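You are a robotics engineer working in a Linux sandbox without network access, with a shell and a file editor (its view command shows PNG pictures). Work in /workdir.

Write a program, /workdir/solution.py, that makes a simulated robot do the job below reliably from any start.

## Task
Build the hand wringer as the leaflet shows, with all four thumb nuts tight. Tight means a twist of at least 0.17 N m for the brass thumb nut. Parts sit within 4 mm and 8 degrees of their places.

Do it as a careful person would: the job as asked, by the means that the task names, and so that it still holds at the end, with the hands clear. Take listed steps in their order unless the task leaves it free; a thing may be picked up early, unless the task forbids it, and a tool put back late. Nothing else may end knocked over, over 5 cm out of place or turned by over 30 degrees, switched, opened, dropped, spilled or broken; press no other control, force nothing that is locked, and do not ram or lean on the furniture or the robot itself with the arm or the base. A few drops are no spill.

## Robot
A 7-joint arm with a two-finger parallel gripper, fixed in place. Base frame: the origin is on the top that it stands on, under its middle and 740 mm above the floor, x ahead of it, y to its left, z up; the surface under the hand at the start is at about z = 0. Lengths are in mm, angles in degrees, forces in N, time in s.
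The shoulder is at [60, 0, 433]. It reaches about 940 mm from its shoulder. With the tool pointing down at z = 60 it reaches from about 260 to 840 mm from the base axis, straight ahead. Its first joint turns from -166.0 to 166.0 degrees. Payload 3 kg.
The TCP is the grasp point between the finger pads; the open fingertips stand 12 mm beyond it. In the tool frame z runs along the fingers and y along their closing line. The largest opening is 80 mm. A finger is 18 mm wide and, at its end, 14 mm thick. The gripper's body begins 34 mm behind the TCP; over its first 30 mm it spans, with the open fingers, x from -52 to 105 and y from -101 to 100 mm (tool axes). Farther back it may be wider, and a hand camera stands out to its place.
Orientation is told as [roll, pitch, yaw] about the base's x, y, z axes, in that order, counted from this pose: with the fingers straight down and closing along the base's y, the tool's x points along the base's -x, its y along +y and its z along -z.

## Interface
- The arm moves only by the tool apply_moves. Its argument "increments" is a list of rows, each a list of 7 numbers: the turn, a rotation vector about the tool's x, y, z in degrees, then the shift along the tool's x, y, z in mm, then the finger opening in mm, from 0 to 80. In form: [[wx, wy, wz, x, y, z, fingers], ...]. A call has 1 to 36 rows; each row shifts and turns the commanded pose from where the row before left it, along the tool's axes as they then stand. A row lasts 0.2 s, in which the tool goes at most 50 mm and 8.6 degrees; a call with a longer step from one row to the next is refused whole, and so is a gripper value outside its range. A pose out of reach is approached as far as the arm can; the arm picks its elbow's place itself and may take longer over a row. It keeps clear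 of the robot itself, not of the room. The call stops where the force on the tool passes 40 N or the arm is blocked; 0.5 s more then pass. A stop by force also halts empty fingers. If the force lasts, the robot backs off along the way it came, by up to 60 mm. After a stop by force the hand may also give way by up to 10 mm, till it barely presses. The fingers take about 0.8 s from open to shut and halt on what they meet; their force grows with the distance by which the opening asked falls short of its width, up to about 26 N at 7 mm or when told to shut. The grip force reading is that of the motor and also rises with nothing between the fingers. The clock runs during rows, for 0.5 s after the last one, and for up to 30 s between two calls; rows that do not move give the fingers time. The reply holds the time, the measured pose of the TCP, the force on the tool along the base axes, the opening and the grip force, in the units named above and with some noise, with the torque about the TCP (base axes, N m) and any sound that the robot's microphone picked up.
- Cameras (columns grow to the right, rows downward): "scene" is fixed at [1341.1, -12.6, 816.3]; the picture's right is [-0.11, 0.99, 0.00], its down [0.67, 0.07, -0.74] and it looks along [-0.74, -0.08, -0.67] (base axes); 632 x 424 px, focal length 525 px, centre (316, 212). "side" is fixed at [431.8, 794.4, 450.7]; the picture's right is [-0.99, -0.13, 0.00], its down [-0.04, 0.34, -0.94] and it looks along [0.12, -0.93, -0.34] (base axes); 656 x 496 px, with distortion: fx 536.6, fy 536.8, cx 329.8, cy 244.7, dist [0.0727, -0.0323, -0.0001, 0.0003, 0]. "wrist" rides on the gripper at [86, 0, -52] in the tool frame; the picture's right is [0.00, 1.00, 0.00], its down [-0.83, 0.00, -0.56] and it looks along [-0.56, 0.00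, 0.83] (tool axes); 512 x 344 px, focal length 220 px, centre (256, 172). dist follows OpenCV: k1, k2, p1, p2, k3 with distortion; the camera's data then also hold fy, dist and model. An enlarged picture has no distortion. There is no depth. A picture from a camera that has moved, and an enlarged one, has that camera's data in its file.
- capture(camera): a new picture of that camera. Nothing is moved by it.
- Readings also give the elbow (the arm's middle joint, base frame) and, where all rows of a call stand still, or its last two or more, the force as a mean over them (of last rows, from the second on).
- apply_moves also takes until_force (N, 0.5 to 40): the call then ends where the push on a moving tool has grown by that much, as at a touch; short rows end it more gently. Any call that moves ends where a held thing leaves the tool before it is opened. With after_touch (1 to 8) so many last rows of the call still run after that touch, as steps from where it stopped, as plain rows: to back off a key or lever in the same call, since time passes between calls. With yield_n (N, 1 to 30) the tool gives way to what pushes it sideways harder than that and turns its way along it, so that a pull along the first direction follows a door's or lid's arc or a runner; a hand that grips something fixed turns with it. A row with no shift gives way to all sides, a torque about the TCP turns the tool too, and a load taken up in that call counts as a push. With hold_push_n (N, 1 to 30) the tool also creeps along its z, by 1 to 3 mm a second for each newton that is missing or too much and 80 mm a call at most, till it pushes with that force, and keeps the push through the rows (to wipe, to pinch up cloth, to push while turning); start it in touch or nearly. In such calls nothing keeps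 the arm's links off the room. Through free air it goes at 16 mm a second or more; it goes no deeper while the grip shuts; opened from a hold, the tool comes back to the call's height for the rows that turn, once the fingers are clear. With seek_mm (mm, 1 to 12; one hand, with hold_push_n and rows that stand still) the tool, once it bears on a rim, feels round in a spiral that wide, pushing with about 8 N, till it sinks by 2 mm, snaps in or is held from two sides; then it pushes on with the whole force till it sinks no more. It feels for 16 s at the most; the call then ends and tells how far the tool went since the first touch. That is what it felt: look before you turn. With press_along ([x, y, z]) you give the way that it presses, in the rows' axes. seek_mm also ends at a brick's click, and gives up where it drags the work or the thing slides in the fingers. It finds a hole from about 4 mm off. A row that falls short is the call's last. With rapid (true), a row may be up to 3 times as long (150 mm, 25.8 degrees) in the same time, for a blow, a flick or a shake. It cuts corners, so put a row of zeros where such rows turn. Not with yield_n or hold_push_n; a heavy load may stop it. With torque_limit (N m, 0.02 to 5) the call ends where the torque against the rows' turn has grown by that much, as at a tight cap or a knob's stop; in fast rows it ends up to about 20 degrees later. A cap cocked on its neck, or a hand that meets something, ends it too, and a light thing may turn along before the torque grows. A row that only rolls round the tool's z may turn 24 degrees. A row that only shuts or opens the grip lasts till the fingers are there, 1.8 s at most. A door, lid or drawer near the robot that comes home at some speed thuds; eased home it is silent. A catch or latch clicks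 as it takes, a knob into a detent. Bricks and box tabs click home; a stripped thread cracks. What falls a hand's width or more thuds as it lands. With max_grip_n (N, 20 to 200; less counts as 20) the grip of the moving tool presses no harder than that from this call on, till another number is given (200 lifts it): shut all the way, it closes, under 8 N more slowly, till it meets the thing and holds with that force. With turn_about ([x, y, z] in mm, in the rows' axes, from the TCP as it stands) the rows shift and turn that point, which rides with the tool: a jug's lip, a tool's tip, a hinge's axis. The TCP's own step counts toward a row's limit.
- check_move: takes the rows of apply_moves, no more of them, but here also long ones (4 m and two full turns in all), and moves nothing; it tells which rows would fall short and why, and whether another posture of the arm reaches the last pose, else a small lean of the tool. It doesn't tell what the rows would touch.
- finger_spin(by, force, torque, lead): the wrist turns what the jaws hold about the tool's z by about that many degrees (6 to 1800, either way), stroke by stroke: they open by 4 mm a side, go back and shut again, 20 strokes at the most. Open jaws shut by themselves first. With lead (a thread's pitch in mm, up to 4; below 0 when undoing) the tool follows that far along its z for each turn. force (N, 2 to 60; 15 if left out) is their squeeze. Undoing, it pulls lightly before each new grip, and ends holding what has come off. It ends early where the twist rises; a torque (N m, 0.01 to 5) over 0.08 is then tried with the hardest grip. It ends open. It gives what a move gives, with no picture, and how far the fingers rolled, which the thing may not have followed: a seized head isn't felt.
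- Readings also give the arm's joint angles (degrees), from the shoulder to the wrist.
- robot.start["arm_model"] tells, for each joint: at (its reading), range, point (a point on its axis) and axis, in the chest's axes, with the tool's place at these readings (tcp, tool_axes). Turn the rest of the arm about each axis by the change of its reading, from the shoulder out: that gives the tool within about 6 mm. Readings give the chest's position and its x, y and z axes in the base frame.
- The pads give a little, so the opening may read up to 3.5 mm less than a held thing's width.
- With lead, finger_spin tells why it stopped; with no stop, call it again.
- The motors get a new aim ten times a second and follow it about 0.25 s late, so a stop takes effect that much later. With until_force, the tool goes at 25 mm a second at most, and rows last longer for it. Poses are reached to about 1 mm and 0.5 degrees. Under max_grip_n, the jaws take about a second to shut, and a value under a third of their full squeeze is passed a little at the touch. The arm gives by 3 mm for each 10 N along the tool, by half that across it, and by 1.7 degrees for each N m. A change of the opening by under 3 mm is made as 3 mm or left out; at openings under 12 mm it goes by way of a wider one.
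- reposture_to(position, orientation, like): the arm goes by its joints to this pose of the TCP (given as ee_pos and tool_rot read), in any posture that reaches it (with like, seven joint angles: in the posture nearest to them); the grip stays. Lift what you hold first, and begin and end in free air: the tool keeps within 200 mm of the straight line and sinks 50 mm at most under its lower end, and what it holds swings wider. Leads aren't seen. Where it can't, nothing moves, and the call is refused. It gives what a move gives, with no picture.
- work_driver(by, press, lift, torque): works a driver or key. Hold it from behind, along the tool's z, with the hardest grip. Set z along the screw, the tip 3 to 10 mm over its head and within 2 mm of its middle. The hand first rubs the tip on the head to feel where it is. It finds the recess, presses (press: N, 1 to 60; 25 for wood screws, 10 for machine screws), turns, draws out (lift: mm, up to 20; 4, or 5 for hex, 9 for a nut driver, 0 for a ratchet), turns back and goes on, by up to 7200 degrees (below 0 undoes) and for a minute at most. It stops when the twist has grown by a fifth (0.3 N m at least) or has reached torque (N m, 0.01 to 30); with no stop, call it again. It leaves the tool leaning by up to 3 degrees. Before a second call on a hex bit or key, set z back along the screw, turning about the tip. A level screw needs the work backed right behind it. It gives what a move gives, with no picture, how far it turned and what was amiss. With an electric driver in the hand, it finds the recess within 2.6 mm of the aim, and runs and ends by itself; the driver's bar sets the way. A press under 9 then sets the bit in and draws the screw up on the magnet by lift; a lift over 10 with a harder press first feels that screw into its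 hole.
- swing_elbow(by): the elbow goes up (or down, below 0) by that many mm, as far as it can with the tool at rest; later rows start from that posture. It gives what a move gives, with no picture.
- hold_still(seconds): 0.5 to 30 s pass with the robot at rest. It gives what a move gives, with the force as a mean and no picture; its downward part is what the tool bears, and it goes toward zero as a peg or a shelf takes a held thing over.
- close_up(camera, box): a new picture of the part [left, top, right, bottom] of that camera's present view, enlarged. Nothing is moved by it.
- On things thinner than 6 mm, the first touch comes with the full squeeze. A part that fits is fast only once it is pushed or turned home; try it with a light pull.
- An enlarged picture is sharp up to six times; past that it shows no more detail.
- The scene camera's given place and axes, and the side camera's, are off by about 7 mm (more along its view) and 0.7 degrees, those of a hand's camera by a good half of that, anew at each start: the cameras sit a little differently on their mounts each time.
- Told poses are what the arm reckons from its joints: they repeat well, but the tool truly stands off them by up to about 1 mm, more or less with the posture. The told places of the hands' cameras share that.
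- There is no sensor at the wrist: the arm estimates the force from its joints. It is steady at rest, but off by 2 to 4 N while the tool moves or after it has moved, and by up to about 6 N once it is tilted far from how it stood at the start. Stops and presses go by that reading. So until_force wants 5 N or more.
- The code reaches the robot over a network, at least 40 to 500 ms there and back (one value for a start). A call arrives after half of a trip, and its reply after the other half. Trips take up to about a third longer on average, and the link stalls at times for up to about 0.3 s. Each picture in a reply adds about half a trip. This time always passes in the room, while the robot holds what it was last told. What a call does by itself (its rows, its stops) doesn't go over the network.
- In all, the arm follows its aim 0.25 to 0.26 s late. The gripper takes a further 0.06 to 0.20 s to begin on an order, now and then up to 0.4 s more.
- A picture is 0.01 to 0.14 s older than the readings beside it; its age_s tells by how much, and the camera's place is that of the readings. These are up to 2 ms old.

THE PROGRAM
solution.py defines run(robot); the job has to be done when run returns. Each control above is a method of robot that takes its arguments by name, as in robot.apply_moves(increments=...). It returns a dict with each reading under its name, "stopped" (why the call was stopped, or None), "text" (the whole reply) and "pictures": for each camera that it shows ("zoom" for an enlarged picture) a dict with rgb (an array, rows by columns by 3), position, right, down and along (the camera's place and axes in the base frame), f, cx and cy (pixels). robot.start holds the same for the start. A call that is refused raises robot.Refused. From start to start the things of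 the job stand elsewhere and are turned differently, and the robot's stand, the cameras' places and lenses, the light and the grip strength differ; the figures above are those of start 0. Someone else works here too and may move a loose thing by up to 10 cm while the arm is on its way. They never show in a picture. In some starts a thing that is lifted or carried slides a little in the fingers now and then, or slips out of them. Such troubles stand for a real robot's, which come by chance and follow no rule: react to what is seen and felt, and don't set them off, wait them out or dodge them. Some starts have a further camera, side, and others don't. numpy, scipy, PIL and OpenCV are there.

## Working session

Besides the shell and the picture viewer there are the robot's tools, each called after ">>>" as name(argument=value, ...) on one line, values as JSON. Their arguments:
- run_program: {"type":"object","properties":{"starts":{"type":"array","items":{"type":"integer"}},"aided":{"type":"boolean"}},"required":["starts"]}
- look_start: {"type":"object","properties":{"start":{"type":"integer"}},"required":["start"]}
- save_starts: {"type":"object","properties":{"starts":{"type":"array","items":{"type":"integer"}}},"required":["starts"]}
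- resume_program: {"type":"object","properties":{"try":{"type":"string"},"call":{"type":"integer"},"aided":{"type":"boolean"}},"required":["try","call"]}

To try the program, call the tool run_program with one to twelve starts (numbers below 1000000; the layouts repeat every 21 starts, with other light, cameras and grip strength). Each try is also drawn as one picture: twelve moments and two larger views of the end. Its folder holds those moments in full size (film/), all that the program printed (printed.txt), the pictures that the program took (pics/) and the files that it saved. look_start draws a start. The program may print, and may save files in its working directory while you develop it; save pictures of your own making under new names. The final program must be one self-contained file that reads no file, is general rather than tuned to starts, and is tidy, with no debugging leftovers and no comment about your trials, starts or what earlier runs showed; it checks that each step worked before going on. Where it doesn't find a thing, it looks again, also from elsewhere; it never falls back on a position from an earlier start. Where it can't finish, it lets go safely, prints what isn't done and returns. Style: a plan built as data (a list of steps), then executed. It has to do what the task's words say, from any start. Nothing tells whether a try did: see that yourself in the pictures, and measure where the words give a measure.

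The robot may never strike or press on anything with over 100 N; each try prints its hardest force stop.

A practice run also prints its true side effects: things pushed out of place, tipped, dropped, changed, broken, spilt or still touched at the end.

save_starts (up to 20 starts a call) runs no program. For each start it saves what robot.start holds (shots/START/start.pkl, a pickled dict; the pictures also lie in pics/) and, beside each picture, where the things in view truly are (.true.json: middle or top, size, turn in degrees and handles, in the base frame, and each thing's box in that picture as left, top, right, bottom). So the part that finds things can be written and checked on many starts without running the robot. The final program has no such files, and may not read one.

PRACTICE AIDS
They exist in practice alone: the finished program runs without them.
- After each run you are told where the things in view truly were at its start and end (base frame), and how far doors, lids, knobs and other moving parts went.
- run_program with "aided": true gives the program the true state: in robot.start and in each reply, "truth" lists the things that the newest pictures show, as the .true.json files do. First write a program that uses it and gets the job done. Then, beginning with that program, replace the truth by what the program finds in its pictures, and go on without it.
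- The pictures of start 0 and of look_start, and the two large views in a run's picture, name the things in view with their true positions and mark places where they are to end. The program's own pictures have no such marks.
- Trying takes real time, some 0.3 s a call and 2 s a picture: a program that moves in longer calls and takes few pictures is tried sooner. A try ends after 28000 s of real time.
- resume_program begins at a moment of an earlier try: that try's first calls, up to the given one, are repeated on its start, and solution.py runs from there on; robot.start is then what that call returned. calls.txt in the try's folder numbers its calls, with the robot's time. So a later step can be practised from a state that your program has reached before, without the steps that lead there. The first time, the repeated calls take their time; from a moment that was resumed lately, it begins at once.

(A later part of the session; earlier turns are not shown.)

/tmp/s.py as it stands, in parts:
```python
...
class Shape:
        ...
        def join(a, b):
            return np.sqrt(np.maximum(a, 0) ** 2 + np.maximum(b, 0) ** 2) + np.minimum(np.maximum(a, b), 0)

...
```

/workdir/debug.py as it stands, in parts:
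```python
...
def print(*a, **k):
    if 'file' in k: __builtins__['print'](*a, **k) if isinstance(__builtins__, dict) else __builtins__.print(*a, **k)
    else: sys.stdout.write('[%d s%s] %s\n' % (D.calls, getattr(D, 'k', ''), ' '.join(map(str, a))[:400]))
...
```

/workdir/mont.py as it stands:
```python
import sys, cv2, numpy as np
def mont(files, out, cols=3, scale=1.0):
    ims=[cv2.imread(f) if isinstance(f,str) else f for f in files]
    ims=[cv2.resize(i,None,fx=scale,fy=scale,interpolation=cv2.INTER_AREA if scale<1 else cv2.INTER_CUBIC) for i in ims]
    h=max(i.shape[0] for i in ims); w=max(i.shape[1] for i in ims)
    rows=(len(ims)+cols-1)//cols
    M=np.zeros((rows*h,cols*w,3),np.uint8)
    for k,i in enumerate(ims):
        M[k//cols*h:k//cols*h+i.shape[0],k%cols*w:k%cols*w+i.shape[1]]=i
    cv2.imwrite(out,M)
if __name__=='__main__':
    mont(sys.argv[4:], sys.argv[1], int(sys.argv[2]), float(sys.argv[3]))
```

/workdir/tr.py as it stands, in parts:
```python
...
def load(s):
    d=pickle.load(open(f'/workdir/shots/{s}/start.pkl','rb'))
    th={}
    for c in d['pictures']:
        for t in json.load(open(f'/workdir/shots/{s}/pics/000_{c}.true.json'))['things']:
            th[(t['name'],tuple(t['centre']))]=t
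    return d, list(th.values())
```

```bash
cd /workdir; grep -n -A22 "def roll" solution.py; grep -n -A16 "def resists" solution.py; head -3 runs/073_start148/calls.txt; ls; ls runs | tr '\n' ' ' | cut -c1-3000
```

```text
311:def roller_shape(crank):
312-    s = Shape(2.0)
313-    s.rod((-96, 0, 0), 0, 192, 18)
314-    for a in SIDES:
315-        s.circle((a * 96, 0, 0), 18, axis=0)
316-        for start, end, radius in ((97, 104, 14), (104, 118.5, 12)):
317-            s.rod((a * start, 0, 0), 0, a * (end - start), radius)
318-            s.circle((a * end, 0, 0), radius, axis=0)
319-    if crank:
320-        s.rod((119, 0, 0), 0, 21, 5)
321-        s.rod((142, 0, 0), 0, 4, 36)
322-        s.rod((148, 0, -26), 0, 28, 7, outline=False)
323-        for x, radius in ((140, 34), (142, 36), (146, 36)):
324-            s.circle((x, 0, 0), radius, axis=0)
325-    return s
326-
327-
328-def ring_shape(radius, height, chamfer, hole, hub=0):
329-    s = Shape(1.0)
330-    s.rod((0, 0, hub + chamfer), 2, height - hub - 2 * chamfer, radius)
331-    s.rod((0, 0, hub), 2, height - hub, radius - chamfer, outline=False)
332-    s.rod((0, 0, 0), 2, height, 6.5, outline=False)
333-    for r, z in ((radius, hub + chamfer), (radius, height - chamfer), (radius - chamfer, hub),
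--
970:    def roll(self, *strokes, wait=True):
971-        """Rolls the tool about its z; a stroke is an angle and an opening, for which the roll may wait."""
972-        rows = []
973-        for degrees, self.opening in strokes:
974-            count, still = int(abs(degrees) / 23.5) + 1, [0, 0, 0, 0, 0, 0, self.opening]
975-            rows += [still] * wait + [[0, 0, degrees / count, 0, 0, 0, self.opening]] * count + [still] * 2
976-        return self.read(self.robot.apply_moves(increments=rows), self.aim @ flat(0, 0, 0, sum(s[0] for s in strokes)))
977-
978-    def resists(self, torque):
979-        """Shuts the jaws and rolls the tool a little; tells whether this torque stopped it at once."""
980-        self.jaws(0)
981-        self.settle()
982-        start = self.tool
983-        stopped = self.read(self.robot.apply_moves(increments=[[0, 0, 3, 0, 0, 0, 0]] * 8, torque_limit=torque))
984-        return bool(stopped) and apart(start, self.tool)[1] < 10
985-
986-    def settle(self):
987-        if not self.at_rest:
988-            self.read(self.robot.hold_still(seconds=0.5), self.aim)
989-            self.at_rest = True
990-
991-    def jaws(self, opening):
992-        self.opening = float(opening)
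978:    def resists(self, torque):
979-        """Shuts the jaws and rolls the tool a little; tells whether this torque stopped it at once."""
980-        self.jaws(0)
981-        self.settle()
982-        start = self.tool
983-        stopped = self.read(self.robot.apply_moves(increments=[[0, 0, 3, 0, 0, 0, 0]] * 8, torque_limit=torque))
984-        return bool(stopped) and apart(start, self.tool)[1] < 10
985-
986-    def settle(self):
987-        if not self.at_rest:
988-            self.read(self.robot.hold_still(seconds=0.5), self.aim)
989-            self.at_rest = True
990-
991-    def jaws(self, opening):
992-        self.opening = float(opening)
993-        self.read(self.robot.apply_moves(increments=[[0, 0, 0, 0, 0, 0, self.opening]]), self.aim)
994-
1 5.7 s reposture_to
2 6.8 s hold_still
3 6.9 s capture
__pycache__
ba1.py
c1.py
c2.py
dbg.py
debug.py
dev.py
e1.py
e10.py
e2.py
e3.py
e4.py
e5.py
e6.py
e7.py
e8.py
e9.py
ed.py
ev.sh
f1.py
f2.py
f3.py
f4.py
f5.py
f6.py
f7.py
f8.py
geo.py
grid.py
kin.py
leaf.pkl
lib0.py
mk.sh
mkp.sh
mont.py
n1.py
n2.py
o1.txt
o2.txt
pics
probe.py
q1.py
q10.py
q11.py
q12.py
q13.py
q14.py
q15.py
q16.py
q17.py
q2.py
q3.py
q4.py
q5.py
q6.py
q7.py
q8.py
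q9.py
runs
s1.py
shots
showlog.py
sl.py
solution.py
src
src_bak1
src_bak10
src_bak11
src_bak12
src_bak13
src_bak14
src_bak15
src_bak16
src_bak2
src_bak3
src_bak4
src_bak5
src_bak6
src_bak7
src_bak8
src_bak9
start0
t1.py
t2.py
t3.py
t4.py
t5.py
t6.py
t7.py
t8.py
t9.py
t_v.py
tmp_run.py
tr.py
tr.sh
v
wrap1.py
x1.py
002_start0 004_start0 005_start0 006_start0 007_start0 008_start0 009_start0 010_start0 011_start0 012_start0 013_start0 014_start0 015_start0 016_start0 017_start0 018_start0 019_start0 020_start0 021_start0 022_start0 023_start0 024_start0 025_start0 026_start0 027_start0 028_start1 028_start2 028_start3 028_start4 028_start5 028_start6 029_start0 030_start0 031_start0 032_start0 032_start1 032_start19 032_start2 032_start3 032_start4 032_start5 032_start6 033_start0 034_start0 035_start6 036_start10 036_start11 036_start12 036_start14 036_start15 036_start16 036_start17 036_start18 036_start20 036_start7 036_start8 036_start9 040_start0 040_start10 040_start14 040_start7 041_start0 042_start13 043_start1 043_start12 043_start13 043_start15 043_start17 043_start20 043_start3 043_start34 043_start5 043_start6 043_start8 043_start9 044_start3 045_start6 046_start6 047_start6 048_start1 048_start12 048_start13 048_start23 048_start25 048_start26 048_start28 048_start29 048_start3 048_start31 048_start6 048_start9 049_start42 049_start43 049_start44 049_start45 049_start46 049_start47 049_start48 049_start49 049_start50 049_start51 050_start44 050_start6 051_start1 051_start8 052_start2 052_start8 053_start50 054_start50 055_start100 055_start101 055_start102 055_start103 055_start104 055_start105 055_start106 055_start107 055_start108 055_start109 055_start110 055_start111 056_start104 057_start104 058_start104 059_start104 060_start104 061_start103 062_start112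 062_start113 062_start114 062_start115 062_start116 062_start117 062_start118 062_start119 062_start120 062_start121 062_start122 062_start123 063_start122 064_start122 065_start113 066_start117 067_start124 067_start125 067_start126 067_start127 067_start128 067_start129 067_start130 067_start131 067_start132 067_start133 067_start134 067_start135 068_start1 068_start127 068_start15 068_start20 068_start6 068_start9 069_start136 069_start137 069_start138 069_start139 069_start140 069_start141 069_start142 069_start143 069_start144 069_start145 069_start146 069_start147 070_start138 071_start138 072_start138 073_start148 073_start149 073_start150 073_start151 073_start152 073_start153 073_start154 073_start155 073_start156 073_start157 073_start158 073_start159 
```

```bash
cd /workdir; echo; cat mkp.sh; echo; cat probe.py | head -60; echo; cat mk.sh
```

```text
#!/bin/bash
# mkp.sh UPTO [try k] : like mk.sh, with probe.py appended
cd /workdir; ./mk.sh "$@"; cat probe.py >> solution.py; python3 -m py_compile solution.py

_os, _bi, _puts = Planner.over_seat, Job.build_in, Planner.puts
D.off = None; D.done = set()
def over_seat(self, step, turn, height):
    r = _os(self, step, turn, height)
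    if D.off is None: return r
    return turned(r, D.off[0] * Z, carry(self.scene.frame.place, (D.off[1], step.seat[1], 0)))
def puts(self, *a):
    off, D.off = D.off, None
    r = list(_puts(self, *a)); D.off = off
    return r
def build_in(self, step):
    other = step
    if step not in D.done:
        x = int(D.rng.choice([-70, 70])); D.off = (-1.5 * np.sign(x * step.seat[1]), x); print('off', D.off)
        if D.k == FORCE: other = step._replace(slack=20)
    D.done.add(step)
    try: _bi(self, other)
    finally:
        if other is not step and other in self.built: self.built[step] = self.built.pop(other)
        D.off = None
Planner.over_seat, Job.build_in, Planner.puts = over_seat, build_in, puts
FORCE = 15

#!/bin/bash
# mk.sh UPTO [try k]
cd /workdir
if [ -n "$2" ]; then R="('$2', $3)"; python3 -c "import pickle;print('resume at call',pickle.load(open('runs/$2/state$3.pkl','rb'))['calls'])"; else R=None; fi
(cat src/*.py; echo; echo "UPTO, RESUME, INJ = $1, $R, ${INJ:-0}"; cat debug.py) > solution.py
python3 -m py_compile solution.py
```

```bash
cd /workdir; grep -l -i -E "torque|twist|resist" runs/*/printed.txt | head -40; cat debug.py | head -150
```

```text
runs/002_start0/printed.txt
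runs/004_start0/printed.txt
runs/006_start0/printed.txt
runs/023_start0/printed.txt


# ================================================================ DEBUG (not in the final program)
import pickle, time, traceback, os, sys
np.set_printoptions(precision=2, suppress=True, linewidth=170)
KINDS = {k.name: k for k in (FRAME, RACK, LEAFLET, STAND, TRAY, LOWER_BLOCK, UPPER_BLOCK, CRANK_ROLLER, TOP_ROLLER, BUFFER, YOKE, NUT, BOARD)}
class D:
    calls = 0; truths = []; n = 0; log = []; job = None; pic = None; quiet = 0; f = None
def say(*a):
    if D.f is None: D.f = open('trace.txt', 'w')
    print(f'[{D.calls}]', *a, file=D.f, flush=True)
class Tap:
    def __init__(s, robot): s.r = robot; s.start = robot.start; s.Refused = robot.Refused
    def __getattr__(s, name):
        fn = getattr(s.r, name)
        def call(**k):
            D.calls += 1
            r = fn(**k)
            if r.get('truth') and name in ('capture', 'close_up'): D.truths.append((D.calls, r['truth']))
            if name in ('capture', 'close_up'): D.pic = 0 if D.pic is None else D.pic + 1
            elif name != 'hold_still':
                say('  ', name, len(k.get('increments', ())), k.get('until_force', ''), 't%.0f' % r['t'], np.array(r['ee_pos']), np.array(r['tool_rot']), 'F', np.array(r['wrist_force']), *(('T%.3f' % r['wrist_torque'][2],) if 'torque_limit' in k else ()), 'w', r['width'], 'g', r['gripper_force'], 'q', np.array(r['joint angles']).round().astype(int), (r['stopped'] or '').split('; the commanded')[0], r['text'][r['text'].find('fingers rolled'):].replace('\n', ' ')[:40] if name == 'finger_spin' else '', ' '.join(l for l in r['text'].split('\n') if 'sound' in l.lower() or 'short' in l.lower()))
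            return r
        return call
def dump(job):
    e, a = job.eyes, job.arm
    return dict(arm={k: v for k, v in vars(a).items() if k not in ('robot', 'reply')}, things=[(t.kind.name, t.place, t.seat) for t in job.scene.things],
                eyes=dict(lens=e.lens, mount=e.mount, table=e.table), wide=dict(f=e.wide.f, centre=e.wide.centre, size=e.wide.size),
                job={k: v for k, v in vars(job).items() if k not in ('robot', 'arm', 'scene', 'eyes', 'planner', 'load', 'built')}, calls=D.calls,
                built={PLAN.index(s): job.scene.things.index(t) for s, t in job.built.items()})
def restore(robot, st):
    job = Job.__new__(Job); job.robot = robot; job.load = job.trouble = None; vars(job).update(st['job'])
    a = job.arm = Arm.__new__(Arm); vars(a).update(st['arm']); a.robot = robot; a.mid_roll = (a.low[6] + a.high[6]) / 2
    if robot is not None and 'ee_pos' in robot.start: a.read(robot.start, a.aim)
    job.scene = Scene(a, [Thing(KINDS[n], p, s) for n, p, s in st['things']])
    e = job.eyes = Eyes.__new__(Eyes); vars(e).update(st['eyes']); e.robot, e.arm, e.scene = robot, a, job.scene
    e.wide = View.__new__(View); vars(e.wide).update(st['wide'])
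    job.built = {PLAN[k]: job.scene.things[i] for k, i in st.get('built', {}).items()}
    job.planner = Planner(a, job.scene); D.calls = st['calls']
    return job
_best_fit = best_fit
def overlay(view, shape, place, text):
    im = (255 * (np.ascontiguousarray(view.rgb[:, :, ::-1]) / 255.) ** 0.75).astype(np.uint8)
    for u in view.outline(shape, inverse(view.camera) @ place)[1]: cv2.circle(im, tuple(int(v) for v in np.round(u * 16)), 10, (255, 0, 255), -1, cv2.LINE_AA, 4)
    cv2.putText(im, text, (4, 14), 0, 0.5, (0, 255, 255), 1); return im
def best_fit(shape, view, guesses, *a, **k):
    t0 = time.time(); score, place = _best_fit(shape, view, guesses, *a, **k); views = [view]
    name = next(n for n, kk in KINDS.items() if kk.shape is shape)
    g = guesses[len(guesses) // 2]; d = inverse(g) @ place
    say('fit', D.n, name, 'pic', D.pic, 'score %.2f' % score, 'at', place[:3, 3], 'yaw %.1f' % yaw_of(place), *(('up', place[2, :3]) if len(views) > 1 else ('d', d[:3, 3], spin_of(d))), '%.1fs' % (time.time() - t0))
    os.makedirs('fits', exist_ok=True); cv2.imwrite('fits/%03d.jpg' % D.n, np.hstack([overlay(v, shape, place, '%d %s %.2f' % (D.n, name, score)) for v in views]))
    if len(views) == 1:
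        D.log.append(dict(args=(guesses, a, k), n=D.n, name=name, pic=D.pic, score=score, place=place, guess=g, told=view.told, camera=view.camera,
                      covers=[(next((n for n, kk in KINDS.items() if kk.shape is s), 'hand'), p) for s, p in view.covers], width=D.job.arm.width if D.job else 0,
                      table=D.job.eyes.table if D.job else None))
    D.n += 1
    return score, place
_tumbled, _carve = fit_tumbled, carve
def carve(kind, views, point, scene):
    vs = [dict(rgb=v.rgb, f=v.f, centre=v.centre, camera=v.camera, table=v.table.astype(np.float16), width=D.job.arm.width, covers=[(next((n for n, kk in KINDS.items() if kk.shape is s), 'hand'), p) for s, p in v.covers]) for v in views]
    pickle.dump(dict(kind=kind.name, views=vs, point=point), open('exam%03d_%d.pkl' % (D.n, D.calls), 'wb'))
    r = _carve(kind, views, point, scene)
    if r is None: say('examine', kind.name, 'nothing at', point)
    return r
def fit_tumbled(kind, views, point, *a):
    t0 = time.time(); r = _tumbled(kind, views, point, *a)
    say('examine', D.n, kind.name, len(views), 'score %.2f' % r[0], carry(r[1], kind.shape.middle).round(1), 'up', r[1][2, :3], '%.0fs' % (time.time() - t0))
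    for t in (D.truths[-1][1] if D.truths else []):
        if np.linalg.norm(np.array(t['centre']) - point) < 5 + kind.size / 4: say('   truth', t['name'], t['centre'], 'tilt', t.get('tilt'))
    os.makedirs('fits', exist_ok=True); cv2.imwrite('fits/%03d.jpg' % D.n, np.hstack([overlay(v, kind.shape, r[1], '%d %s %.2f' % (D.n, kind.name, r[0])) for v in views])); D.n += 1
    return r
_cal = Eyes.calibrate
def cal(self, views):
    r = _cal(self, views); say('calibrate', len(views), 'share %.2f' % r, 'mount', self.mount[:3, 3], spin_of(self.mount), 'frame', self.scene.frame.place[:3, 3], yaw_of(self.scene.frame.place)); return r
Eyes.calibrate = cal
_init = Setback.__init__
def sb(self, *a): _init(self, *a); say('SETBACK', *a)
Setback.__init__ = sb
_seated = Eyes.seated
def seated(self, thing):
    r = _seated(self, thing); say('inspect', thing.kind.name, np.array(r)); return r
Eyes.seated = seated
def print(*a, **k):
    if 'file' in k: __builtins__['print'](*a, **k) if isinstance(__builtins__, dict) else __builtins__.print(*a, **k)
    else: sys.stdout.write('[%d s%s] %s\n' % (D.calls, getattr(D, 'k', ''), ' '.join(map(str, a))[:400]))
INJECT = float(os.environ.get('INJ', INJ))
_lift, _tighten = Job.lift, Job.tighten
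D.drops = collections.Counter()
def lift(self):
    _lift(self)
    if not INJECT or D.drops[D.k] or D.rng.random() > INJECT: return
    D.drops[D.k] += 1; arm, rng = self.arm, D.rng
    up = rng.choice([0, 10, 30, 60, 100]); side = np.r_[rng.normal(size=2), 0]
    over = rng.random() < 0.15 and self.load.grip in PLAN[D.k].kind.grips
    if over:
        put = min(self.planner.puts(PLAN[D.k], self.load.grip, [self.load.thing]), key=lambda p: p.cost, default=None)
        if put: self.travel(put.joints); self.move(shifted(arm.tool, 12 * side)); up = 0
    if up: self.move(shifted(arm.tool, up * Z))
    w = arm.width + 3.5; step = arm.tool[:3, :3].T @ (side * (0 if up == 0 else 2.5) + 6 * Z); rv = rng.normal(size=3) * (1.0 if up else 0.3)
    rows = [[*rv.tolist(), *step.tolist(), o] for o in (0, w, w + 1, w + 1, w + 1)] + [[0, 0, 0, 0, 0, 0, 0]] * 3
    say('INJECT', self.load.thing.kind.name, 'up', up, 'over', over); print('inject', self.load.thing.kind.name, up, 'over' * bool(over))
    arm.read(self.robot.apply_moves(increments=rows))
    if arm.width > 3: arm.jaws(w + 5); arm.jaws(0)
    arm.jaws(0); self.check(None)
Job.lift = lift
def tighten(self, step):
    if not INJECT: return _tighten(self, step)
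Job.tighten = tighten
_resists = Arm.resists
def resists(self, torque):
    r = _resists(self, torque); t1 = self.reply['wrist_torque'][2]; self.settle(); say('twist', r, t1, self.reply['wrist_torque'][2], 'g', self.reply['gripper_force']); return r
Arm.resists = resists
_itw = Planner.in_the_way
def itw(self, *a):
    pickle.dump(dump(D.job), open(f'stateR{D.calls}.pkl', 'wb')); r = _itw(self, *a); say('in_the_way', r and r.kind.name); return r
if __name__ != 'x' and UPTO != 99: Planner.in_the_way = itw
_run = run
def run(robot):
    tap = Tap(robot); t0 = time.time(); D.rng = np.random.default_rng(int(robot.start['pictures']['wrist']['rgb'].sum()) if robot.start.get('pictures', {}).get('wrist') else 0)
    try:
        if RESUME:
            job = D.job = restore(tap, pickle.load(open(f'/workdir/runs/{RESUME[0]}/state{RESUME[1]}.pkl', 'rb')))
        else:
            job = D.job = Job(tap)
            if not job.persist(job.orient): return
        for k in range(RESUME[1] if RESUME else 0, UPTO + 1):
            if k == len(PLAN): job.persist(job.finish); print('DONE'); break
            pickle.dump(dump(job), open(f'state{k}.pkl', 'wb')); step = PLAN[k]; D.k = k
            if k == UPTO: break
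            say('STEP', k, step, 'real %.0f' % (time.time() - t0))
            if not (job.persist(job.fit, step) and (not step.thread or job.persist(job.tighten, step))): print('GAVE UP'); job.persist(job.finish); break
    except Exception:
        say(traceback.format_exc()); print(traceback.format_exc()[-300:])
    finally:
        pickle.dump(D.log, open('log.pkl', 'wb')); pickle.dump(D.truths, open('truths.pkl', 'wb')); print('calls', D.calls, 'real %.0f' % (time.time() - t0))
_let_go = Job.let_go
def let_go(self, place):
    say('release', self.load.thing.kind.name, (inverse(self.scene.frame.place)[:3, :3] @ (self.arm.tool @ self.load.in_hand - place)[:3, 3]))
    _let_go(self, place)
Job.let_go = let_go
```

```bash
cd /workdir; grep -h " twist " runs/0{55,62,67,69}_*/trace.txt | awk '{print $3,$4,$5,$7}' > /tmp/tw.txt; wc -l /tmp/tw.txt; python3 - <<'E'
import numpy as np
rows=[l.split() for l in open('/tmp/tw.txt')]
for v in ('True','False'):
    a=np.array([[float(x) for x in r[1:]] for r in rows if r[0]==v])
    print(v,len(a))
    if len(a): print(np.percentile(np.abs(a),[0,5,25,50,75,95,100],axis=0).round(3))
E
grep -B6 -A4 " twist " runs/069_start136/trace.txt | cut -c1-230 | head -60
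```

```text
234 /tmp/tw.txt
True 182
[[0.0000e+00 0.0000e+00 2.0600e+01]
 [1.1000e-02 1.0000e-02 2.2715e+01]
 [6.2000e-02 4.0000e-02 2.7100e+01]
 [1.1000e-01 1.0000e-01 3.2900e+01]
 [1.9800e-01 1.6000e-01 3.8125e+01]
 [3.4900e-01 2.9900e-01 4.3800e+01]
 [4.5000e-01 4.7000e-01 4.4500e+01]]
False 52
[[1.0000e-02 0.0000e+00 2.0900e+01]
 [1.0000e-02 1.0000e-02 2.1820e+01]
 [4.0000e-02 5.0000e-02 2.3800e+01]
 [9.5000e-02 1.0500e-01 2.6100e+01]
 [1.7000e-01 1.4300e-01 3.4825e+01]
 [2.7000e-01 2.4000e-01 3.8535e+01]
 [3.5000e-01 2.7000e-01 3.9100e+01]]
[466]    apply_moves 28  t746 [641.8 211.2 153.7] [   0.1    0.  -167.7] F [-1.   0.8  1.2] w 33.7 g 0.1 q [  -3   39   23  110  -25   36 -156]   
[467]    apply_moves 28  t753 [641.4 211.9 153.8] [  -0.2    0.1 -167.9] F [-1.1 -0.1  1. ] w 33.3 g 0.0 q [  -3   39   23  110  -25   36 -156]   
[468]    apply_moves 28  t760 [641.6 211.7 153.5] [   0.1    0.1 -167.7] F [-0.9 -0.6  1. ] w 34.0 g 0.0 q [  -4   40   24  110  -26   36 -155]   
[469]    apply_moves 28  t767 [641.5 211.6 153.1] [   0.     0.1 -167.6] F [-1.5  0.5  1.7] w 34.0 g 0.0 q [  -3   39   23  110  -25   36 -156]   
[470]    apply_moves 1  t768 [641.8 210.2 153. ] [   0.1    0.1 -167.7] F [-0.3 -1.2  1.6] w 23.1 g 23.8 q [  -3   39   23  110  -25   36 -156]   
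[472]    apply_moves 8  t770 [641.8 210.2 153. ] [   0.     0.1 -169.9] F [-0.8  1.7  3.1] T-0.300 w 23.1 g 23.9 q [  -3   39   23  110  -25   35 -154] stopped in row 3: the torque grew by the amount asked  
[473] twist True -0.3 -0.18 g 24.0
[474]    apply_moves 4  t773 [641.9 210.4 153. ] [   0.     0.1 -167.4] F [-1.   2.   3.2] w 33.0 g 0.2 q [  -3   40   23  110  -26   36 -156]   
[475]    apply_moves 8  t776 [641.3 210.5 152.5] [-0.1  0.  65.1] F [1.5 1.1 1.2] w 22.8 g 24.0 q [ 21  36  -1 111   1  32 -46]   
[476]    apply_moves 1  t778 [641.9 210.3 152.7] [ 0.   0.  65.1] F [-0.9  0.   1.8] w 33.7 g 0.0 q [ 21  36  -1 111   1  33 -46]   
[477]    apply_moves 5 15 t779 [641.8 210.1 177.7] [-0.1 -0.1 65.6] F [ 0.4  1.5 -1.4] w 33.7 g 0.0 q [ 21  33  -1 112   1  35 -46]   
--
[525]    apply_moves 28  t884 [423.2 165.6 153.5] [   0.2    0.1 -163.2] F [-0.1  1.5  1.9] w 33.3 g 0.1 q [  -5   16   23  154  -28   13 -152]   
[526]    apply_moves 28  t891 [422.7 165.6 153.7] [   0.1    0.1 -163.3] F [-0.3  0.7  0.3] w 33.7 g 0.1 q [  -6   16   24  154  -29   14 -151]   
[527]    apply_moves 28  t898 [422.8 165.1 153.7] [  -0.2    0.1 -163.2] F [0.2 0.9 1.3] w 33.3 g 0.1 q [  -6   16   24  154  -28   13 -152]   
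[528]    apply_moves 28  t905 [422.8 165.2 153.6] [   0.     0.1 -163.3] F [1.5 0.7 0.1] w 33.3 g 0.0 q [  -7   16   25  154  -29   13 -151]   
[529]    apply_moves 1  t906 [423.  164.7 153.5] [   0.     0.1 -163.4] F [ 2.  -1.1  0.2] w 22.8 g 24.0 q [  -7   16   25  154  -29   14 -151]   
[531]    apply_moves 8  t908 [423.1 164.7 153.5] [   0.1    0.1 -163.6] F [0.7 1.9 0. ] T-0.140 w 22.8 g 24.0 q [  -7   16   25  154  -30   14 -150] stopped in row 2: the torque grew by the amount asked  
[532] twist True -0.14 -0.07 g 24.3
[533]    apply_moves 4  t911 [423.1 164.7 153.4] [   0.1    0.1 -163.6] F [ 0.2  2.4 -0.2] w 33.7 g 0.1 q [  -7   16   25  154  -30   14 -150]   
[534]    apply_moves 8  t913 [421.8 164.6 153.1] [ 0.1 -0.1 69.3] F [-4.3  1.5  1.9] w 23.1 g 23.8 q [ 20  14   4 155  -4  11 -42]   
[535]    apply_moves 1  t914 [421.8 164.7 153.1] [ 0.  -0.1 69.3] F [0.1 1.6 1. ] w 33.0 g 0.0 q [ 20  14   4 155  -4  11 -42]   
[536]    apply_moves 5 15 t916 [422.  164.4 177.9] [ 0.  -0.1 69.3] F [-0.1  0.7 -1. ] w 33.0 g 0.0 q [ 19   8   5 156  -2  15 -43]   
--
[583]    apply_moves 28  t1019 [652.9 162.5 154.4] [   0.    -0.1 -172.1] F [-0.5  1.3  1.6] w 33.7 g 0.1 q [ -11   40   26  111  -29   36 -154]   
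[584]    apply_moves 28  t1026 [653.  162.9 154.7] [   0.1    0.  -172.3] F [-0.2 -0.1  0.7] w 33.3 g 0.1 q [ -11   40   26  111  -29   36 -154]   
[585]    apply_moves 28  t1033 [652.7 162.6 154.5] [   0.2    0.2 -172.3] F [-1.2  0.6  1.7] w 33.3 g 0.1 q [ -11   40   26  111  -29   36 -153]   
[586]    apply_moves 28  t1039 [652.4 163.1 154.5] [   0.2    0.1 -172.4] F [0.  0.3 0.6] w 33.0 g 0.1 q [ -11   40   26  111  -29   36 -153]   
[587]    apply_moves 1  t1040 [652.7 161.1 154.4] [   0.2    0.  -172.6] F [ 0.4 -2.   1.2] w 23.1 g 24.4 q [ -11   40   26  111  -29   36 -153]   
[589]    apply_moves 8  t1043 [653.1 161.  154.5] [   0.    -0.1 -178.4] F [-0.8  2.5  1.5] T-0.410 w 22.8 g 24.0 q [ -10   40   26  111  -28   36 -148] stopped in row 4: the torque grew by the amount asked  
[590] twist True -0.41 -0.42 g 24.0
[591]    apply_moves 4  t1045 [653.1 161.2 154.5] [   0.1   -0.1 -172.1] F [-0.2  1.   1. ] w 33.7 g 0.0 q [ -11   40   27  111  -29   36 -154]   
[592]    apply_moves 8  t1048 [652.1 161.8 153.7] [ 0.2  0.1 60. ] F [-4.7  0.5  1.7] w 22.8 g 24.3 q [ 12  36   4 112  -4  33 -42]   
[593]    apply_moves 1  t1049 [653.2 160.9 154.2] [ 0.2  0.1 60.4] F [-1.   1.1  2.2] w 33.7 g 0.0 q [ 11  36   4 112  -4  33 -43]   
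[594]    apply_moves 5 15 t1050 [652.6 160.8 178.5] [ 0.2  0.1 60.5] F [-1.7  1.7  0.8] w 33.7 g 0.1 q [ 11  33   4 112  -4  35 -43]   
--
[641]    apply_moves 28  t1152 [433.6 116.9 154.7] [   0.2    0.1 -170.3] F [-0.8  0.7  0.8] w 33.7 g 0.1 q [ -15   15   25  155  -30   13 -150]   
[642]    apply_moves 28  t1159 [434.2 117.  154.4] [   0.     0.2 -170. ] F [-0.4  1.1  2.1] w 33.3 g 0.2 q [ -15   15   25  155  -30   13 -151]   
[643]    apply_moves 28  t1165 [434.1 117.  154.9] [   0.     0.2 -170.2] F [-1.8  1.2  1.3] w 33.3 g 0.1 q [ -15   15   26  155  -30   13 -151]   
[644]    apply_moves 28  t1172 [434.4 116.4 154.5] [   0.     0.2 -170.3] F [-2.7  1.1  2.6] w 34.0 g 0.0 q [ -13   15   24  155  -28   13 -152]   
[645]    apply_moves 1  t1173 [434.6 115.7 154.5] [   0.     0.2 -170.4] F [-2.3 -1.6  3.2] w 22.8 g 24.5 q [ -13   15   24  155  -28   13 -152]   
[647]    apply_moves 8  t1175 [434.8 115.6 154.5] [   0.1    0.2 -171.6] F [-0.1 -0.4  1.7] T-0.240 w 23.1 g 23.8 q [ -13   15   23  155  -28   12 -151] stopped in row 2: the torque grew by the amount asked  
[648] twist True -0.24 -0.26 g 24.3
[649]    apply_moves 4  t1178 [434.8 115.6 154.4] [   0.1    0.2 -170.3] F [0.  1.3 1.5] w 34.0 g 0.1 q [ -13   15   24  155  -28   13 -152]   
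[650]    apply_moves 8  t1180 [431.9 115.7 153.6] [ 0.1  0.1 62.2] F [-5.8  1.3  1.3] w 23.1 g 24.0 q [ 14  13   2 157  -3  11 -43]   
[651]    apply_moves 1  t1182 [431.9 115.7 153.5] [ 0.   0.1 62.1] F [-0.7  0.6  1.3] w 33.3 g 0.2 q [ 14  13   2 157  -3  11 -43]   
[652]    apply_moves 5 15 t1183 [430.8 115.5 178.2] [ 0.   0.1 62.2] F [ 0.4 -0.8 -1.8] w 33.3 g 0.0 q [ 14   8   3 158  -2  15 -44]   
```

```bash
cd /workdir; ls runs/073_start153/pics | head -20; cat runs/073_start153/pics/$(ls runs/073_start153/pics | grep zoom.json | head -1); echo; cat > /tmp/ls.py <<'E'
import sys,glob,json,os,numpy as np
s=sys.argv[1]; lo,hi=int(sys.argv[2]),int(sys.argv[3])
for f in sorted(glob.glob(f'/workdir/runs/073_start{s}/pics/*.json')):
    n=int(os.path.basename(f)[:3])
    if lo<=n<=hi and ('zoom' in f):
        d=json.load(open(f)); print(os.path.basename(f), np.round(d['position']).astype(int), round(d['f']))
E
python3 /tmp/ls.py 153 0 600 | awk '{printf "%s | ", $0; if (NR%3==0) print ""}'
```

```text
000_scene.json
000_scene.png
000_side.json
000_side.png
000_wrist.json
000_wrist.png
005_wrist.json
005_wrist.png
009_wrist.json
009_wrist.png
012_wrist.json
012_wrist.png
016_wrist.json
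016_wrist.png
020_wrist.json
020_wrist.png
024_wrist.json
024_wrist.png
028_wrist.json
028_wrist.png
{"position": [532.8, 11.3, 331.4], "right": [-0.9795, -0.2016, -0.0004], "down": [-0.1958, 0.9507, 0.2403], "along": [-0.0481, 0.2355, -0.9707], "f": 328.6, "cx": 357.0, "cy": 256.3, "age_s": 0.039}
037_zoom.json [533  11 331] 329 | 038_zoom.json [533  11 331] 336 | 039_zoom.json [533  11 331] 547 | 
040_zoom.json [533  11 331] 750 | 042_zoom.json [533  11 331] 756 | 043_zoom.json [533  11 331] 1297 | 
044_zoom.json [533  11 331] 1297 | 045_zoom.json [533  11 331] 1297 | 046_zoom.json [533  11 331] 1297 | 
048_zoom.json [533  11 331] 1298 | 049_zoom.json [533  11 331] 1297 | 050_zoom.json [533  11 331] 1298 | 
051_zoom.json [533  11 331] 1296 | 052_zoom.json [533  11 331] 1298 | 053_zoom.json [533  11 331] 1296 | 
058_zoom.json [ 755 -106  331] 294 | 059_zoom.json [ 755 -106  331] 284 | 064_zoom.json [219 -92 342] 412 | 
073_zoom.json [ 514 -312  331] 1297 | 079_zoom.json [297 -79 162] 823 | 101_zoom.json [ 188 -174  206] 334 | 
122_zoom.json [580 115 221] 320 | 134_zoom.json [452 -11 263] 220 | 135_zoom.json [452 -11 263] 220 | 
140_zoom.json [453 -86 117] 233 | 141_zoom.json [453 -86 117] 220 | 151_zoom.json [456 -76 247] 220 | 
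152_zoom.json [456 -76 247] 342 | 158_zoom.json [360 114 132] 849 | 167_zoom.json [627   3 232] 637 | 
168_zoom.json [627   3 232] 356 | 172_zoom.json [626   3 200] 788 | 173_zoom.json [626   2 200] 285 | 
184_zoom.json [627 -85 271] 575 | 185_zoom.json [627 -85 271] 927 | 192_zoom.json [319  43 132] 852 | 
202_zoom.json [ 405 -174  233] 635 | 203_zoom.json [ 405 -174  233] 357 | 208_zoom.json [ 406 -174  200] 798 | 
209_zoom.json [ 406 -174  200] 287 | 220_zoom.json [406 -86 271] 537 | 221_zoom.json [406 -86 271] 1003 | 
227_zoom.json [ 800 -153  215] 299 | 239_zoom.json [812 -92 238] 236 | 249_zoom.json [442 -37 290] 220 | 
250_zoom.json [442 -37 290] 265 | 254_zoom.json [442 -86 235] 220 | 255_zoom.json [442 -86 235] 227 | 
265_zoom.json [400 -73 384] 363 | 266_zoom.json [400 -73 384] 316 | 270_zoom.json [ 733 -142  214] 299 | 
282_zoom.json [780 -81 238] 253 | 293_zoom.json [446 -38 272] 220 | 294_zoom.json [446 -38 272] 248 | 
298_zoom.json [447 -87 234] 220 | 299_zoom.json [447 -87 234] 220 | 309_zoom.json [443 -73 364] 334 | 
310_zoom.json [443 -73 364] 336 | 314_zoom.json [438  50 136] 810 | 324_zoom.json [ 630 -170  236] 579 | 
325_zoom.json [ 630 -170  236] 366 | 329_zoom.json [ 630 -169  204] 713 | 330_zoom.json [ 630 -169  204] 295 | 
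339_zoom.json [630 -83 298] 581 | 340_zoom.json [630 -83 298] 737 | 345_zoom.json [272  78 166] 915 | 
359_zoom.json [336   5 136] 810 | 369_zoom.json [ 406 -174  236] 582 | 370_zoom.json [ 406 -174  236] 363 | 
374_zoom.json [ 405 -174  204] 714 | 375_zoom.json [ 405 -174  204] 296 | 385_zoom.json [355 -78 292] 840 | 
386_zoom.json [355 -78 292] 843 | 391_zoom.json [234  -3 154] 893 | 401_zoom.json [627 -13 256] 611 | 
402_zoom.json [627 -13 256] 430 | 406_zoom.json [627 -12 223] 805 | 407_zoom.json [627 -12 223] 337 | 
416_zoom.json [628 -85 260] 793 | 417_zoom.json [628 -85 260] 664 | 424_zoom.json [217  31 159] 1004 | 
438_zoom.json [219  22 159] 1178 | 455_zoom.json [296  54 154] 867 | 465_zoom.json [403 -17 256] 598 | 
466_zoom.json [403 -17 255] 430 | 470_zoom.json [403 -16 224] 785 | 471_zoom.json [403 -16 224] 338 | 
481_zoom.json [404 -89 260] 758 | 482_zoom.json [404 -89 260] 627 | 488_zoom.json [ 248 -256  131] 589 | 
497_zoom.json [ 630 -170  232] 465 | 498_zoom.json [ 630 -170  232] 355 | 502_zoom.json [ 630 -170  224] 546 | 
503_zoom.json [ 630 -170  224] 338 | 512_zoom.json [ 644 -117  269] 508 | 513_zoom.json [ 644 -117  269] 402 | 
519_zoom.json [272  46 132] 765 | 527_zoom.json [318 -88 232] 502 | 528_zoom.json [318 -88 232] 640 | 
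532_zoom.json [317 -89 223] 588 | 533_zoom.json [317 -89 223] 589 | 542_zoom.json [ 397 -124  269] 516 | 
543_zoom.json [ 397 -124  269] 406 | 549_zoom.json [410 -11 132] 778 | 557_zoom.json [ 554 -103  233] 594 | 
558_zoom.json [ 554 -103  233] 352 | 562_zoom.json [ 555 -103  224] 768 | 563_zoom.json [ 555 -103  224] 335 | 
572_zoom.json [626 -95 287] 565 | 573_zoom.json [626 -95 287] 704 | 577_zoom.json [ 568 -120  233] 344 | 
```

View /workdir/runs/073_start153/film.png

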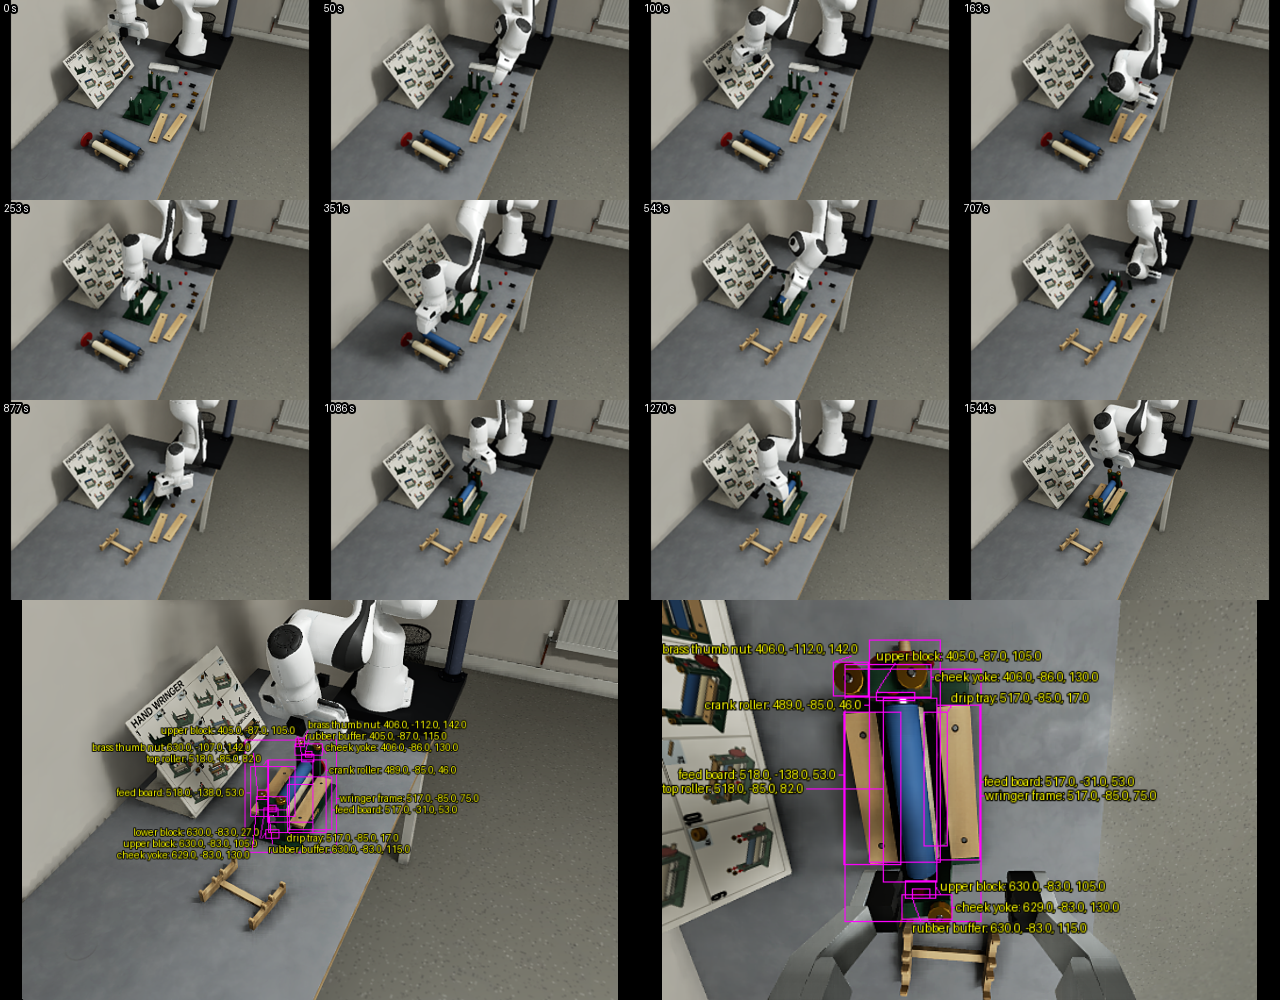

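```bash
cd /workdir; ls runs/073_start153/pics | awk -F_ '$1>=420 && $1<=458' | grep png | tr '\n' ' '; echo; sed -n 375,425p runs/073_start153/calls.txt | tr '\n' ';'; echo; python3 - <<'E'
import glob,json,os,numpy as np,cv2
from mont import mont
ims=[]
for f in sorted(glob.glob('/workdir/runs/073_start153/pics/*.json')):
    n=int(os.path.basename(f)[:3])
    if 420<=n<=458:
        d=json.load(open(f)); print(os.path.basename(f), np.round(d['position'],1), np.round(d['along'],2))
        if 424<=n<=440:
            im=cv2.resize(cv2.imread(f[:-4]+'png'),(400,270)); cv2.putText(im,os.path.basename(f)[:-5],(5,20),0,0.6,(0,0,255),2); ims.append(im)
mont(ims,'v/m.png',4,1.0)
E
```

```text
424_zoom.png 438_zoom.png 455_zoom.png 
375 676.4 s hold_still;376 676.7 s close_up;377 678.3 s apply_moves;378 680.7 s apply_moves;379 681.9 s apply_moves;380 684.0 s apply_moves;381 685.0 s apply_moves;382 687.2 s apply_moves;383 689.6 s apply_moves;384 690.8 s apply_moves;385 692.6 s apply_moves;386 694.0 s apply_moves;387 699.0 s apply_moves;388 700.2 s reposture_to;389 701.5 s hold_still;390 701.8 s close_up;391 703.4 s apply_moves;392 705.8 s apply_moves;393 707.1 s apply_moves;394 709.3 s apply_moves;395 710.4 s apply_moves;396 712.1 s reposture_to;397 714.9 s apply_moves;398 717.3 s apply_moves;399 718.9 s apply_moves;400 720.7 s apply_moves;401 722.3 s apply_moves;402 724.7 s apply_moves;403 727.2 s reposture_to;404 730.4 s apply_moves;405 731.7 s hold_still;406 731.9 s close_up;407 733.8 s apply_moves;408 736.2 s apply_moves;409 737.5 s apply_moves;410 739.8 s apply_moves;411 743.1 s apply_moves;412 745.6 s reposture_to;413 747.0 s apply_moves;414 748.2 s hold_still;415 748.5 s close_up;416 749.1 s close_up;417 750.7 s apply_moves;418 752.7 s apply_moves;419 754.2 s hold_still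;420 754.4 s close_up;421 755.1 s close_up;422 756.8 s apply_moves;423 759.5 s apply_moves;424 760.9 s apply_moves;425 762.6 s apply_moves;
424_zoom.json [216.9  31.3 159.4] [-0.29 -0.08 -0.95]
438_zoom.json [218.6  21.6 158.8] [-0.31 -0.   -0.95]
455_zoom.json [296.3  53.8 154. ] [ 0.23  0.23 -0.94]
```

View /workdir/v/m.png

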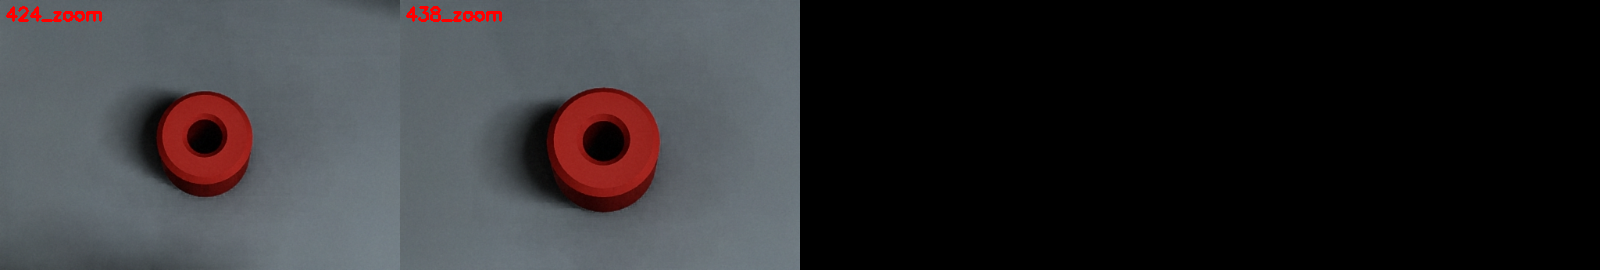

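```bash
cd /workdir; cp solution.py final_solution.txt; md5sum final_solution.txt; cat > solution.py <<'E'
def run(robot):
    print(robot.start["text"])
    print(robot.start["stopped"])
E
```

```text
941807064a624f6bd225cf9a98bb069a  final_solution.txt
```

>>> resume_program(try="073_start153", call=395)

```text
start 153: the program ran to its end; ended at 711 s after 0 calls; force stops 0; side effects: wr buffer0 is still touched; picture: runs/074_start153/film.png
truly, at the start (base frame, mm): wringer frame middle [517.0, -85.0, 75.0], turned -179.0 degrees; drip tray middle [180.0, -123.0, 7.0], turned -80.0 degrees; crank roller middle [881.0, -106.0, 40.0], turned -99.0 degrees; top roller middle [815.0, -67.0, 40.0], turned -99.0 degrees; lower block middle [386.0, 32.0, 7.0], turned -163.0 degrees; upper block middle [441.0, 137.0, 11.0], turned 178.0 degrees; rubber buffer middle [181.0, 22.0, 8.0], turned 169.0 degrees; cheek yoke middle [317.0, -29.0, 5.0], turned -61.0 degrees; feed board middle [603.0, 114.0, 5.0], turned 174.0 degrees; lower block middle [335.0, 129.0, 7.0], turned 170.0 degrees; upper block middle [275.0, 94.0, 11.0], turned 175.0 degrees; rubber buffer middle [281.0, 24.0, 8.0], turned 174.0 degrees; cheek yoke middle [295.0, -94.0, 5.0], turned -100.0 degrees; feed board middle [640.0, 41.0, 5.0], turned -174.0 degrees; brass thumb nut middle [345.0, -267.0, 7.0], turned 168.0 degrees; brass thumb nut middle [263.0, -171.0, 7.0], turned 156.0 degrees
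truly, at the end (base frame, mm): wringer frame middle [517.0, -85.0, 75.0], turned -179.0 degrees; drip tray middle [517.0, -85.0, 17.0], turned 1.0 degrees; crank roller middle [489.0, -85.0, 46.0], turned -179.0 degrees; top roller middle [518.0, -85.0, 82.0], turned -179.0 degrees; lower block middle [630.0, -83.0, 27.0], turned -179.0 degrees; upper block middle [630.0, -83.0, 105.0], turned -179.0 degrees; rubber buffer middle [181.0, 22.0, 34.0], turned 172.0 degrees; cheek yoke middle [317.0, -29.0, 5.0], turned -61.0 degrees; feed board middle [603.0, 114.0, 5.0], turned 174.0 degrees; lower block middle [405.0, -87.0, 27.0], turned -179.0 degrees; upper block middle [405.0, -87.0, 105.0], turned -179.0 degrees; rubber buffer middle [630.0, -82.0, 115.0], turned 45.0 degrees; cheek yoke middle [309.0, -194.0, 5.0], turned -44.0 degrees; feed board middle [640.0, 41.0, 5.0], turned -174.0 degrees; brass thumb nut middle [345.0, -267.0, 7.0], turned 168.0 degrees; brass thumb nut middle [263.0, -171.0, 7.0], turned 156.0 degrees
t: 710.4
ee_pos: [179.9, 21.5, 44.3]
tool_rot: [-0.4, 52.1, -0.4]
wrist_force: [-1.7, 0.1, -0.2]
wrist_torque: [0.0, -0.03, 0.22]
width: 15.9
gripper_force: 29.9
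joint angles: [4.4, 37.7, 1.2, 158.5, 6.3, 35.9, -1.0]
elbow: [318.0, 22.1, 632.8]
out of reach, approached as far as the arm can: row 1 (row 1: the arm would meet the robot's body; short by 14.0 mm and 0.0 degrees)
joints allow a turn about the tool's z of: [50.0, -70.0]
chest position: [-0.0, -0.0, 433.0]
chest axes: [[1.0, 0.0, 0.0], [0.0, 1.0, 0.0], [0.0, 0.0, 1.0]]
None
```

```bash
cd /workdir; cp final_solution.txt solution.py; cat > /tmp/ls.py <<'E'
import sys,glob,json,os,numpy as np
s=sys.argv[1]; lo,hi=int(sys.argv[2]),int(sys.argv[3])
calls=[l.split() for l in open(f'/workdir/runs/073_start{s}/calls.txt')]
pc=[c for c in calls if c[-1] in('close_up','capture')]
fs=[f for f in sorted(glob.glob(f'/workdir/runs/073_start{s}/pics/*.json')) if not os.path.basename(f).startswith('000')]
print(len(pc),len(fs))
out=[]
for c,f in zip(pc,fs):
    if lo<=int(c[0])<=hi:
        d=json.load(open(f)); out.append(f"c{c[0]} {os.path.basename(f)[:3]} {np.round(d['position']).astype(int).tolist()}")
for i in range(0,len(out),4): print(' | '.join(out[i:i+4]))
E
python3 /tmp/ls.py 154 630 900; python3 /tmp/ls.py 155 180 330; python3 /tmp/ls.py 156 250 420
```

```text
167 167
c648 707 [414, -259, 291] | c649 708 [414, -259, 291] | c653 712 [684, -73, 188] | c663 722 [476, -208, 232]
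c664 723 [476, -208, 232] | c668 727 [431, -280, 131] | c673 732 [432, -280, 118] | c679 738 [453, -305, 298]
c680 739 [453, -305, 298] | c684 743 [599, -110, 188] | c693 753 [431, -215, 231] | c694 754 [431, -215, 231]
c698 758 [475, -143, 132] | c703 763 [475, -144, 120] | c709 769 [565, -160, 299] | c710 770 [565, -160, 299]
183 183
c180 218 [568, -302, 157] | c181 219 [568, -302, 157] | c187 226 [664, -414, 209] | c198 238 [771, -386, 222]
c208 250 [605, -290, 265] | c209 251 [605, -290, 265] | c213 255 [605, -289, 211] | c214 256 [605, -289, 211]
c227 270 [605, -290, 266] | c228 271 [604, -290, 266] | c243 288 [764, -394, 222] | c253 298 [598, -283, 265]
c254 300 [598, -283, 265] | c258 304 [598, -283, 210] | c259 305 [598, -283, 210] | c272 319 [584, -317, 388]
c273 320 [584, -317, 388] | c277 324 [684, -374, 231] | c287 335 [552, -186, 263] | c288 336 [552, -186, 263]
c292 340 [516, -222, 226] | c293 341 [516, -222, 226] | c307 356 [520, -204, 368] | c308 357 [520, -204, 368]
c313 362 [573, -3, 135] | c322 372 [697, -283, 236] | c323 373 [697, -283, 236] | c327 377 [696, -283, 202]
c328 378 [696, -283, 202]
179 179
c251 291 [440, -13, 136] | c260 301 [543, -359, 235] | c261 302 [543, -359, 235] | c265 306 [543, -359, 203]
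c266 307 [543, -359, 203] | c275 317 [609, -302, 301] | c276 318 [609, -302, 301] | c281 323 [413, -86, 136]
c289 331 [456, -57, 343] | c290 332 [456, -57, 343] | c291 333 [456, -57, 343] | c294 337 [432, 16, 196]
c297 340 [583, -180, 196] | c300 343 [693, 4, 157] | c304 348 [520, -28, 195] | c307 351 [385, -148, 195]
c310 354 [400, 107, 194] | c313 358 [526, 163, 193] | c316 361 [408, 26, 193] | c319 364 [546, -92, 193]
c323 369 [478, -20, 136] | c332 378 [399, -187, 236] | c333 379 [399, -187, 236] | c337 383 [399, -187, 203]
c338 384 [399, -187, 203] | c348 395 [466, -132, 251] | c349 396 [466, -132, 251] | c355 402 [304, 84, 133]
c364 411 [543, -359, 233] | c365 412 [543, -359, 233] | c369 417 [543, -358, 201] | c370 418 [543, -358, 201]
c380 428 [627, -334, 259] | c381 429 [627, -334, 259] | c386 434 [434, 72, 133] | c394 443 [399, -186, 233]
c395 444 [399, -186, 233] | c399 448 [399, -186, 201] | c400 449 [399, -186, 201] | c409 458 [490, -160, 258]
c410 459 [490, -160, 258] | c415 464 [346, 59, 132]
```

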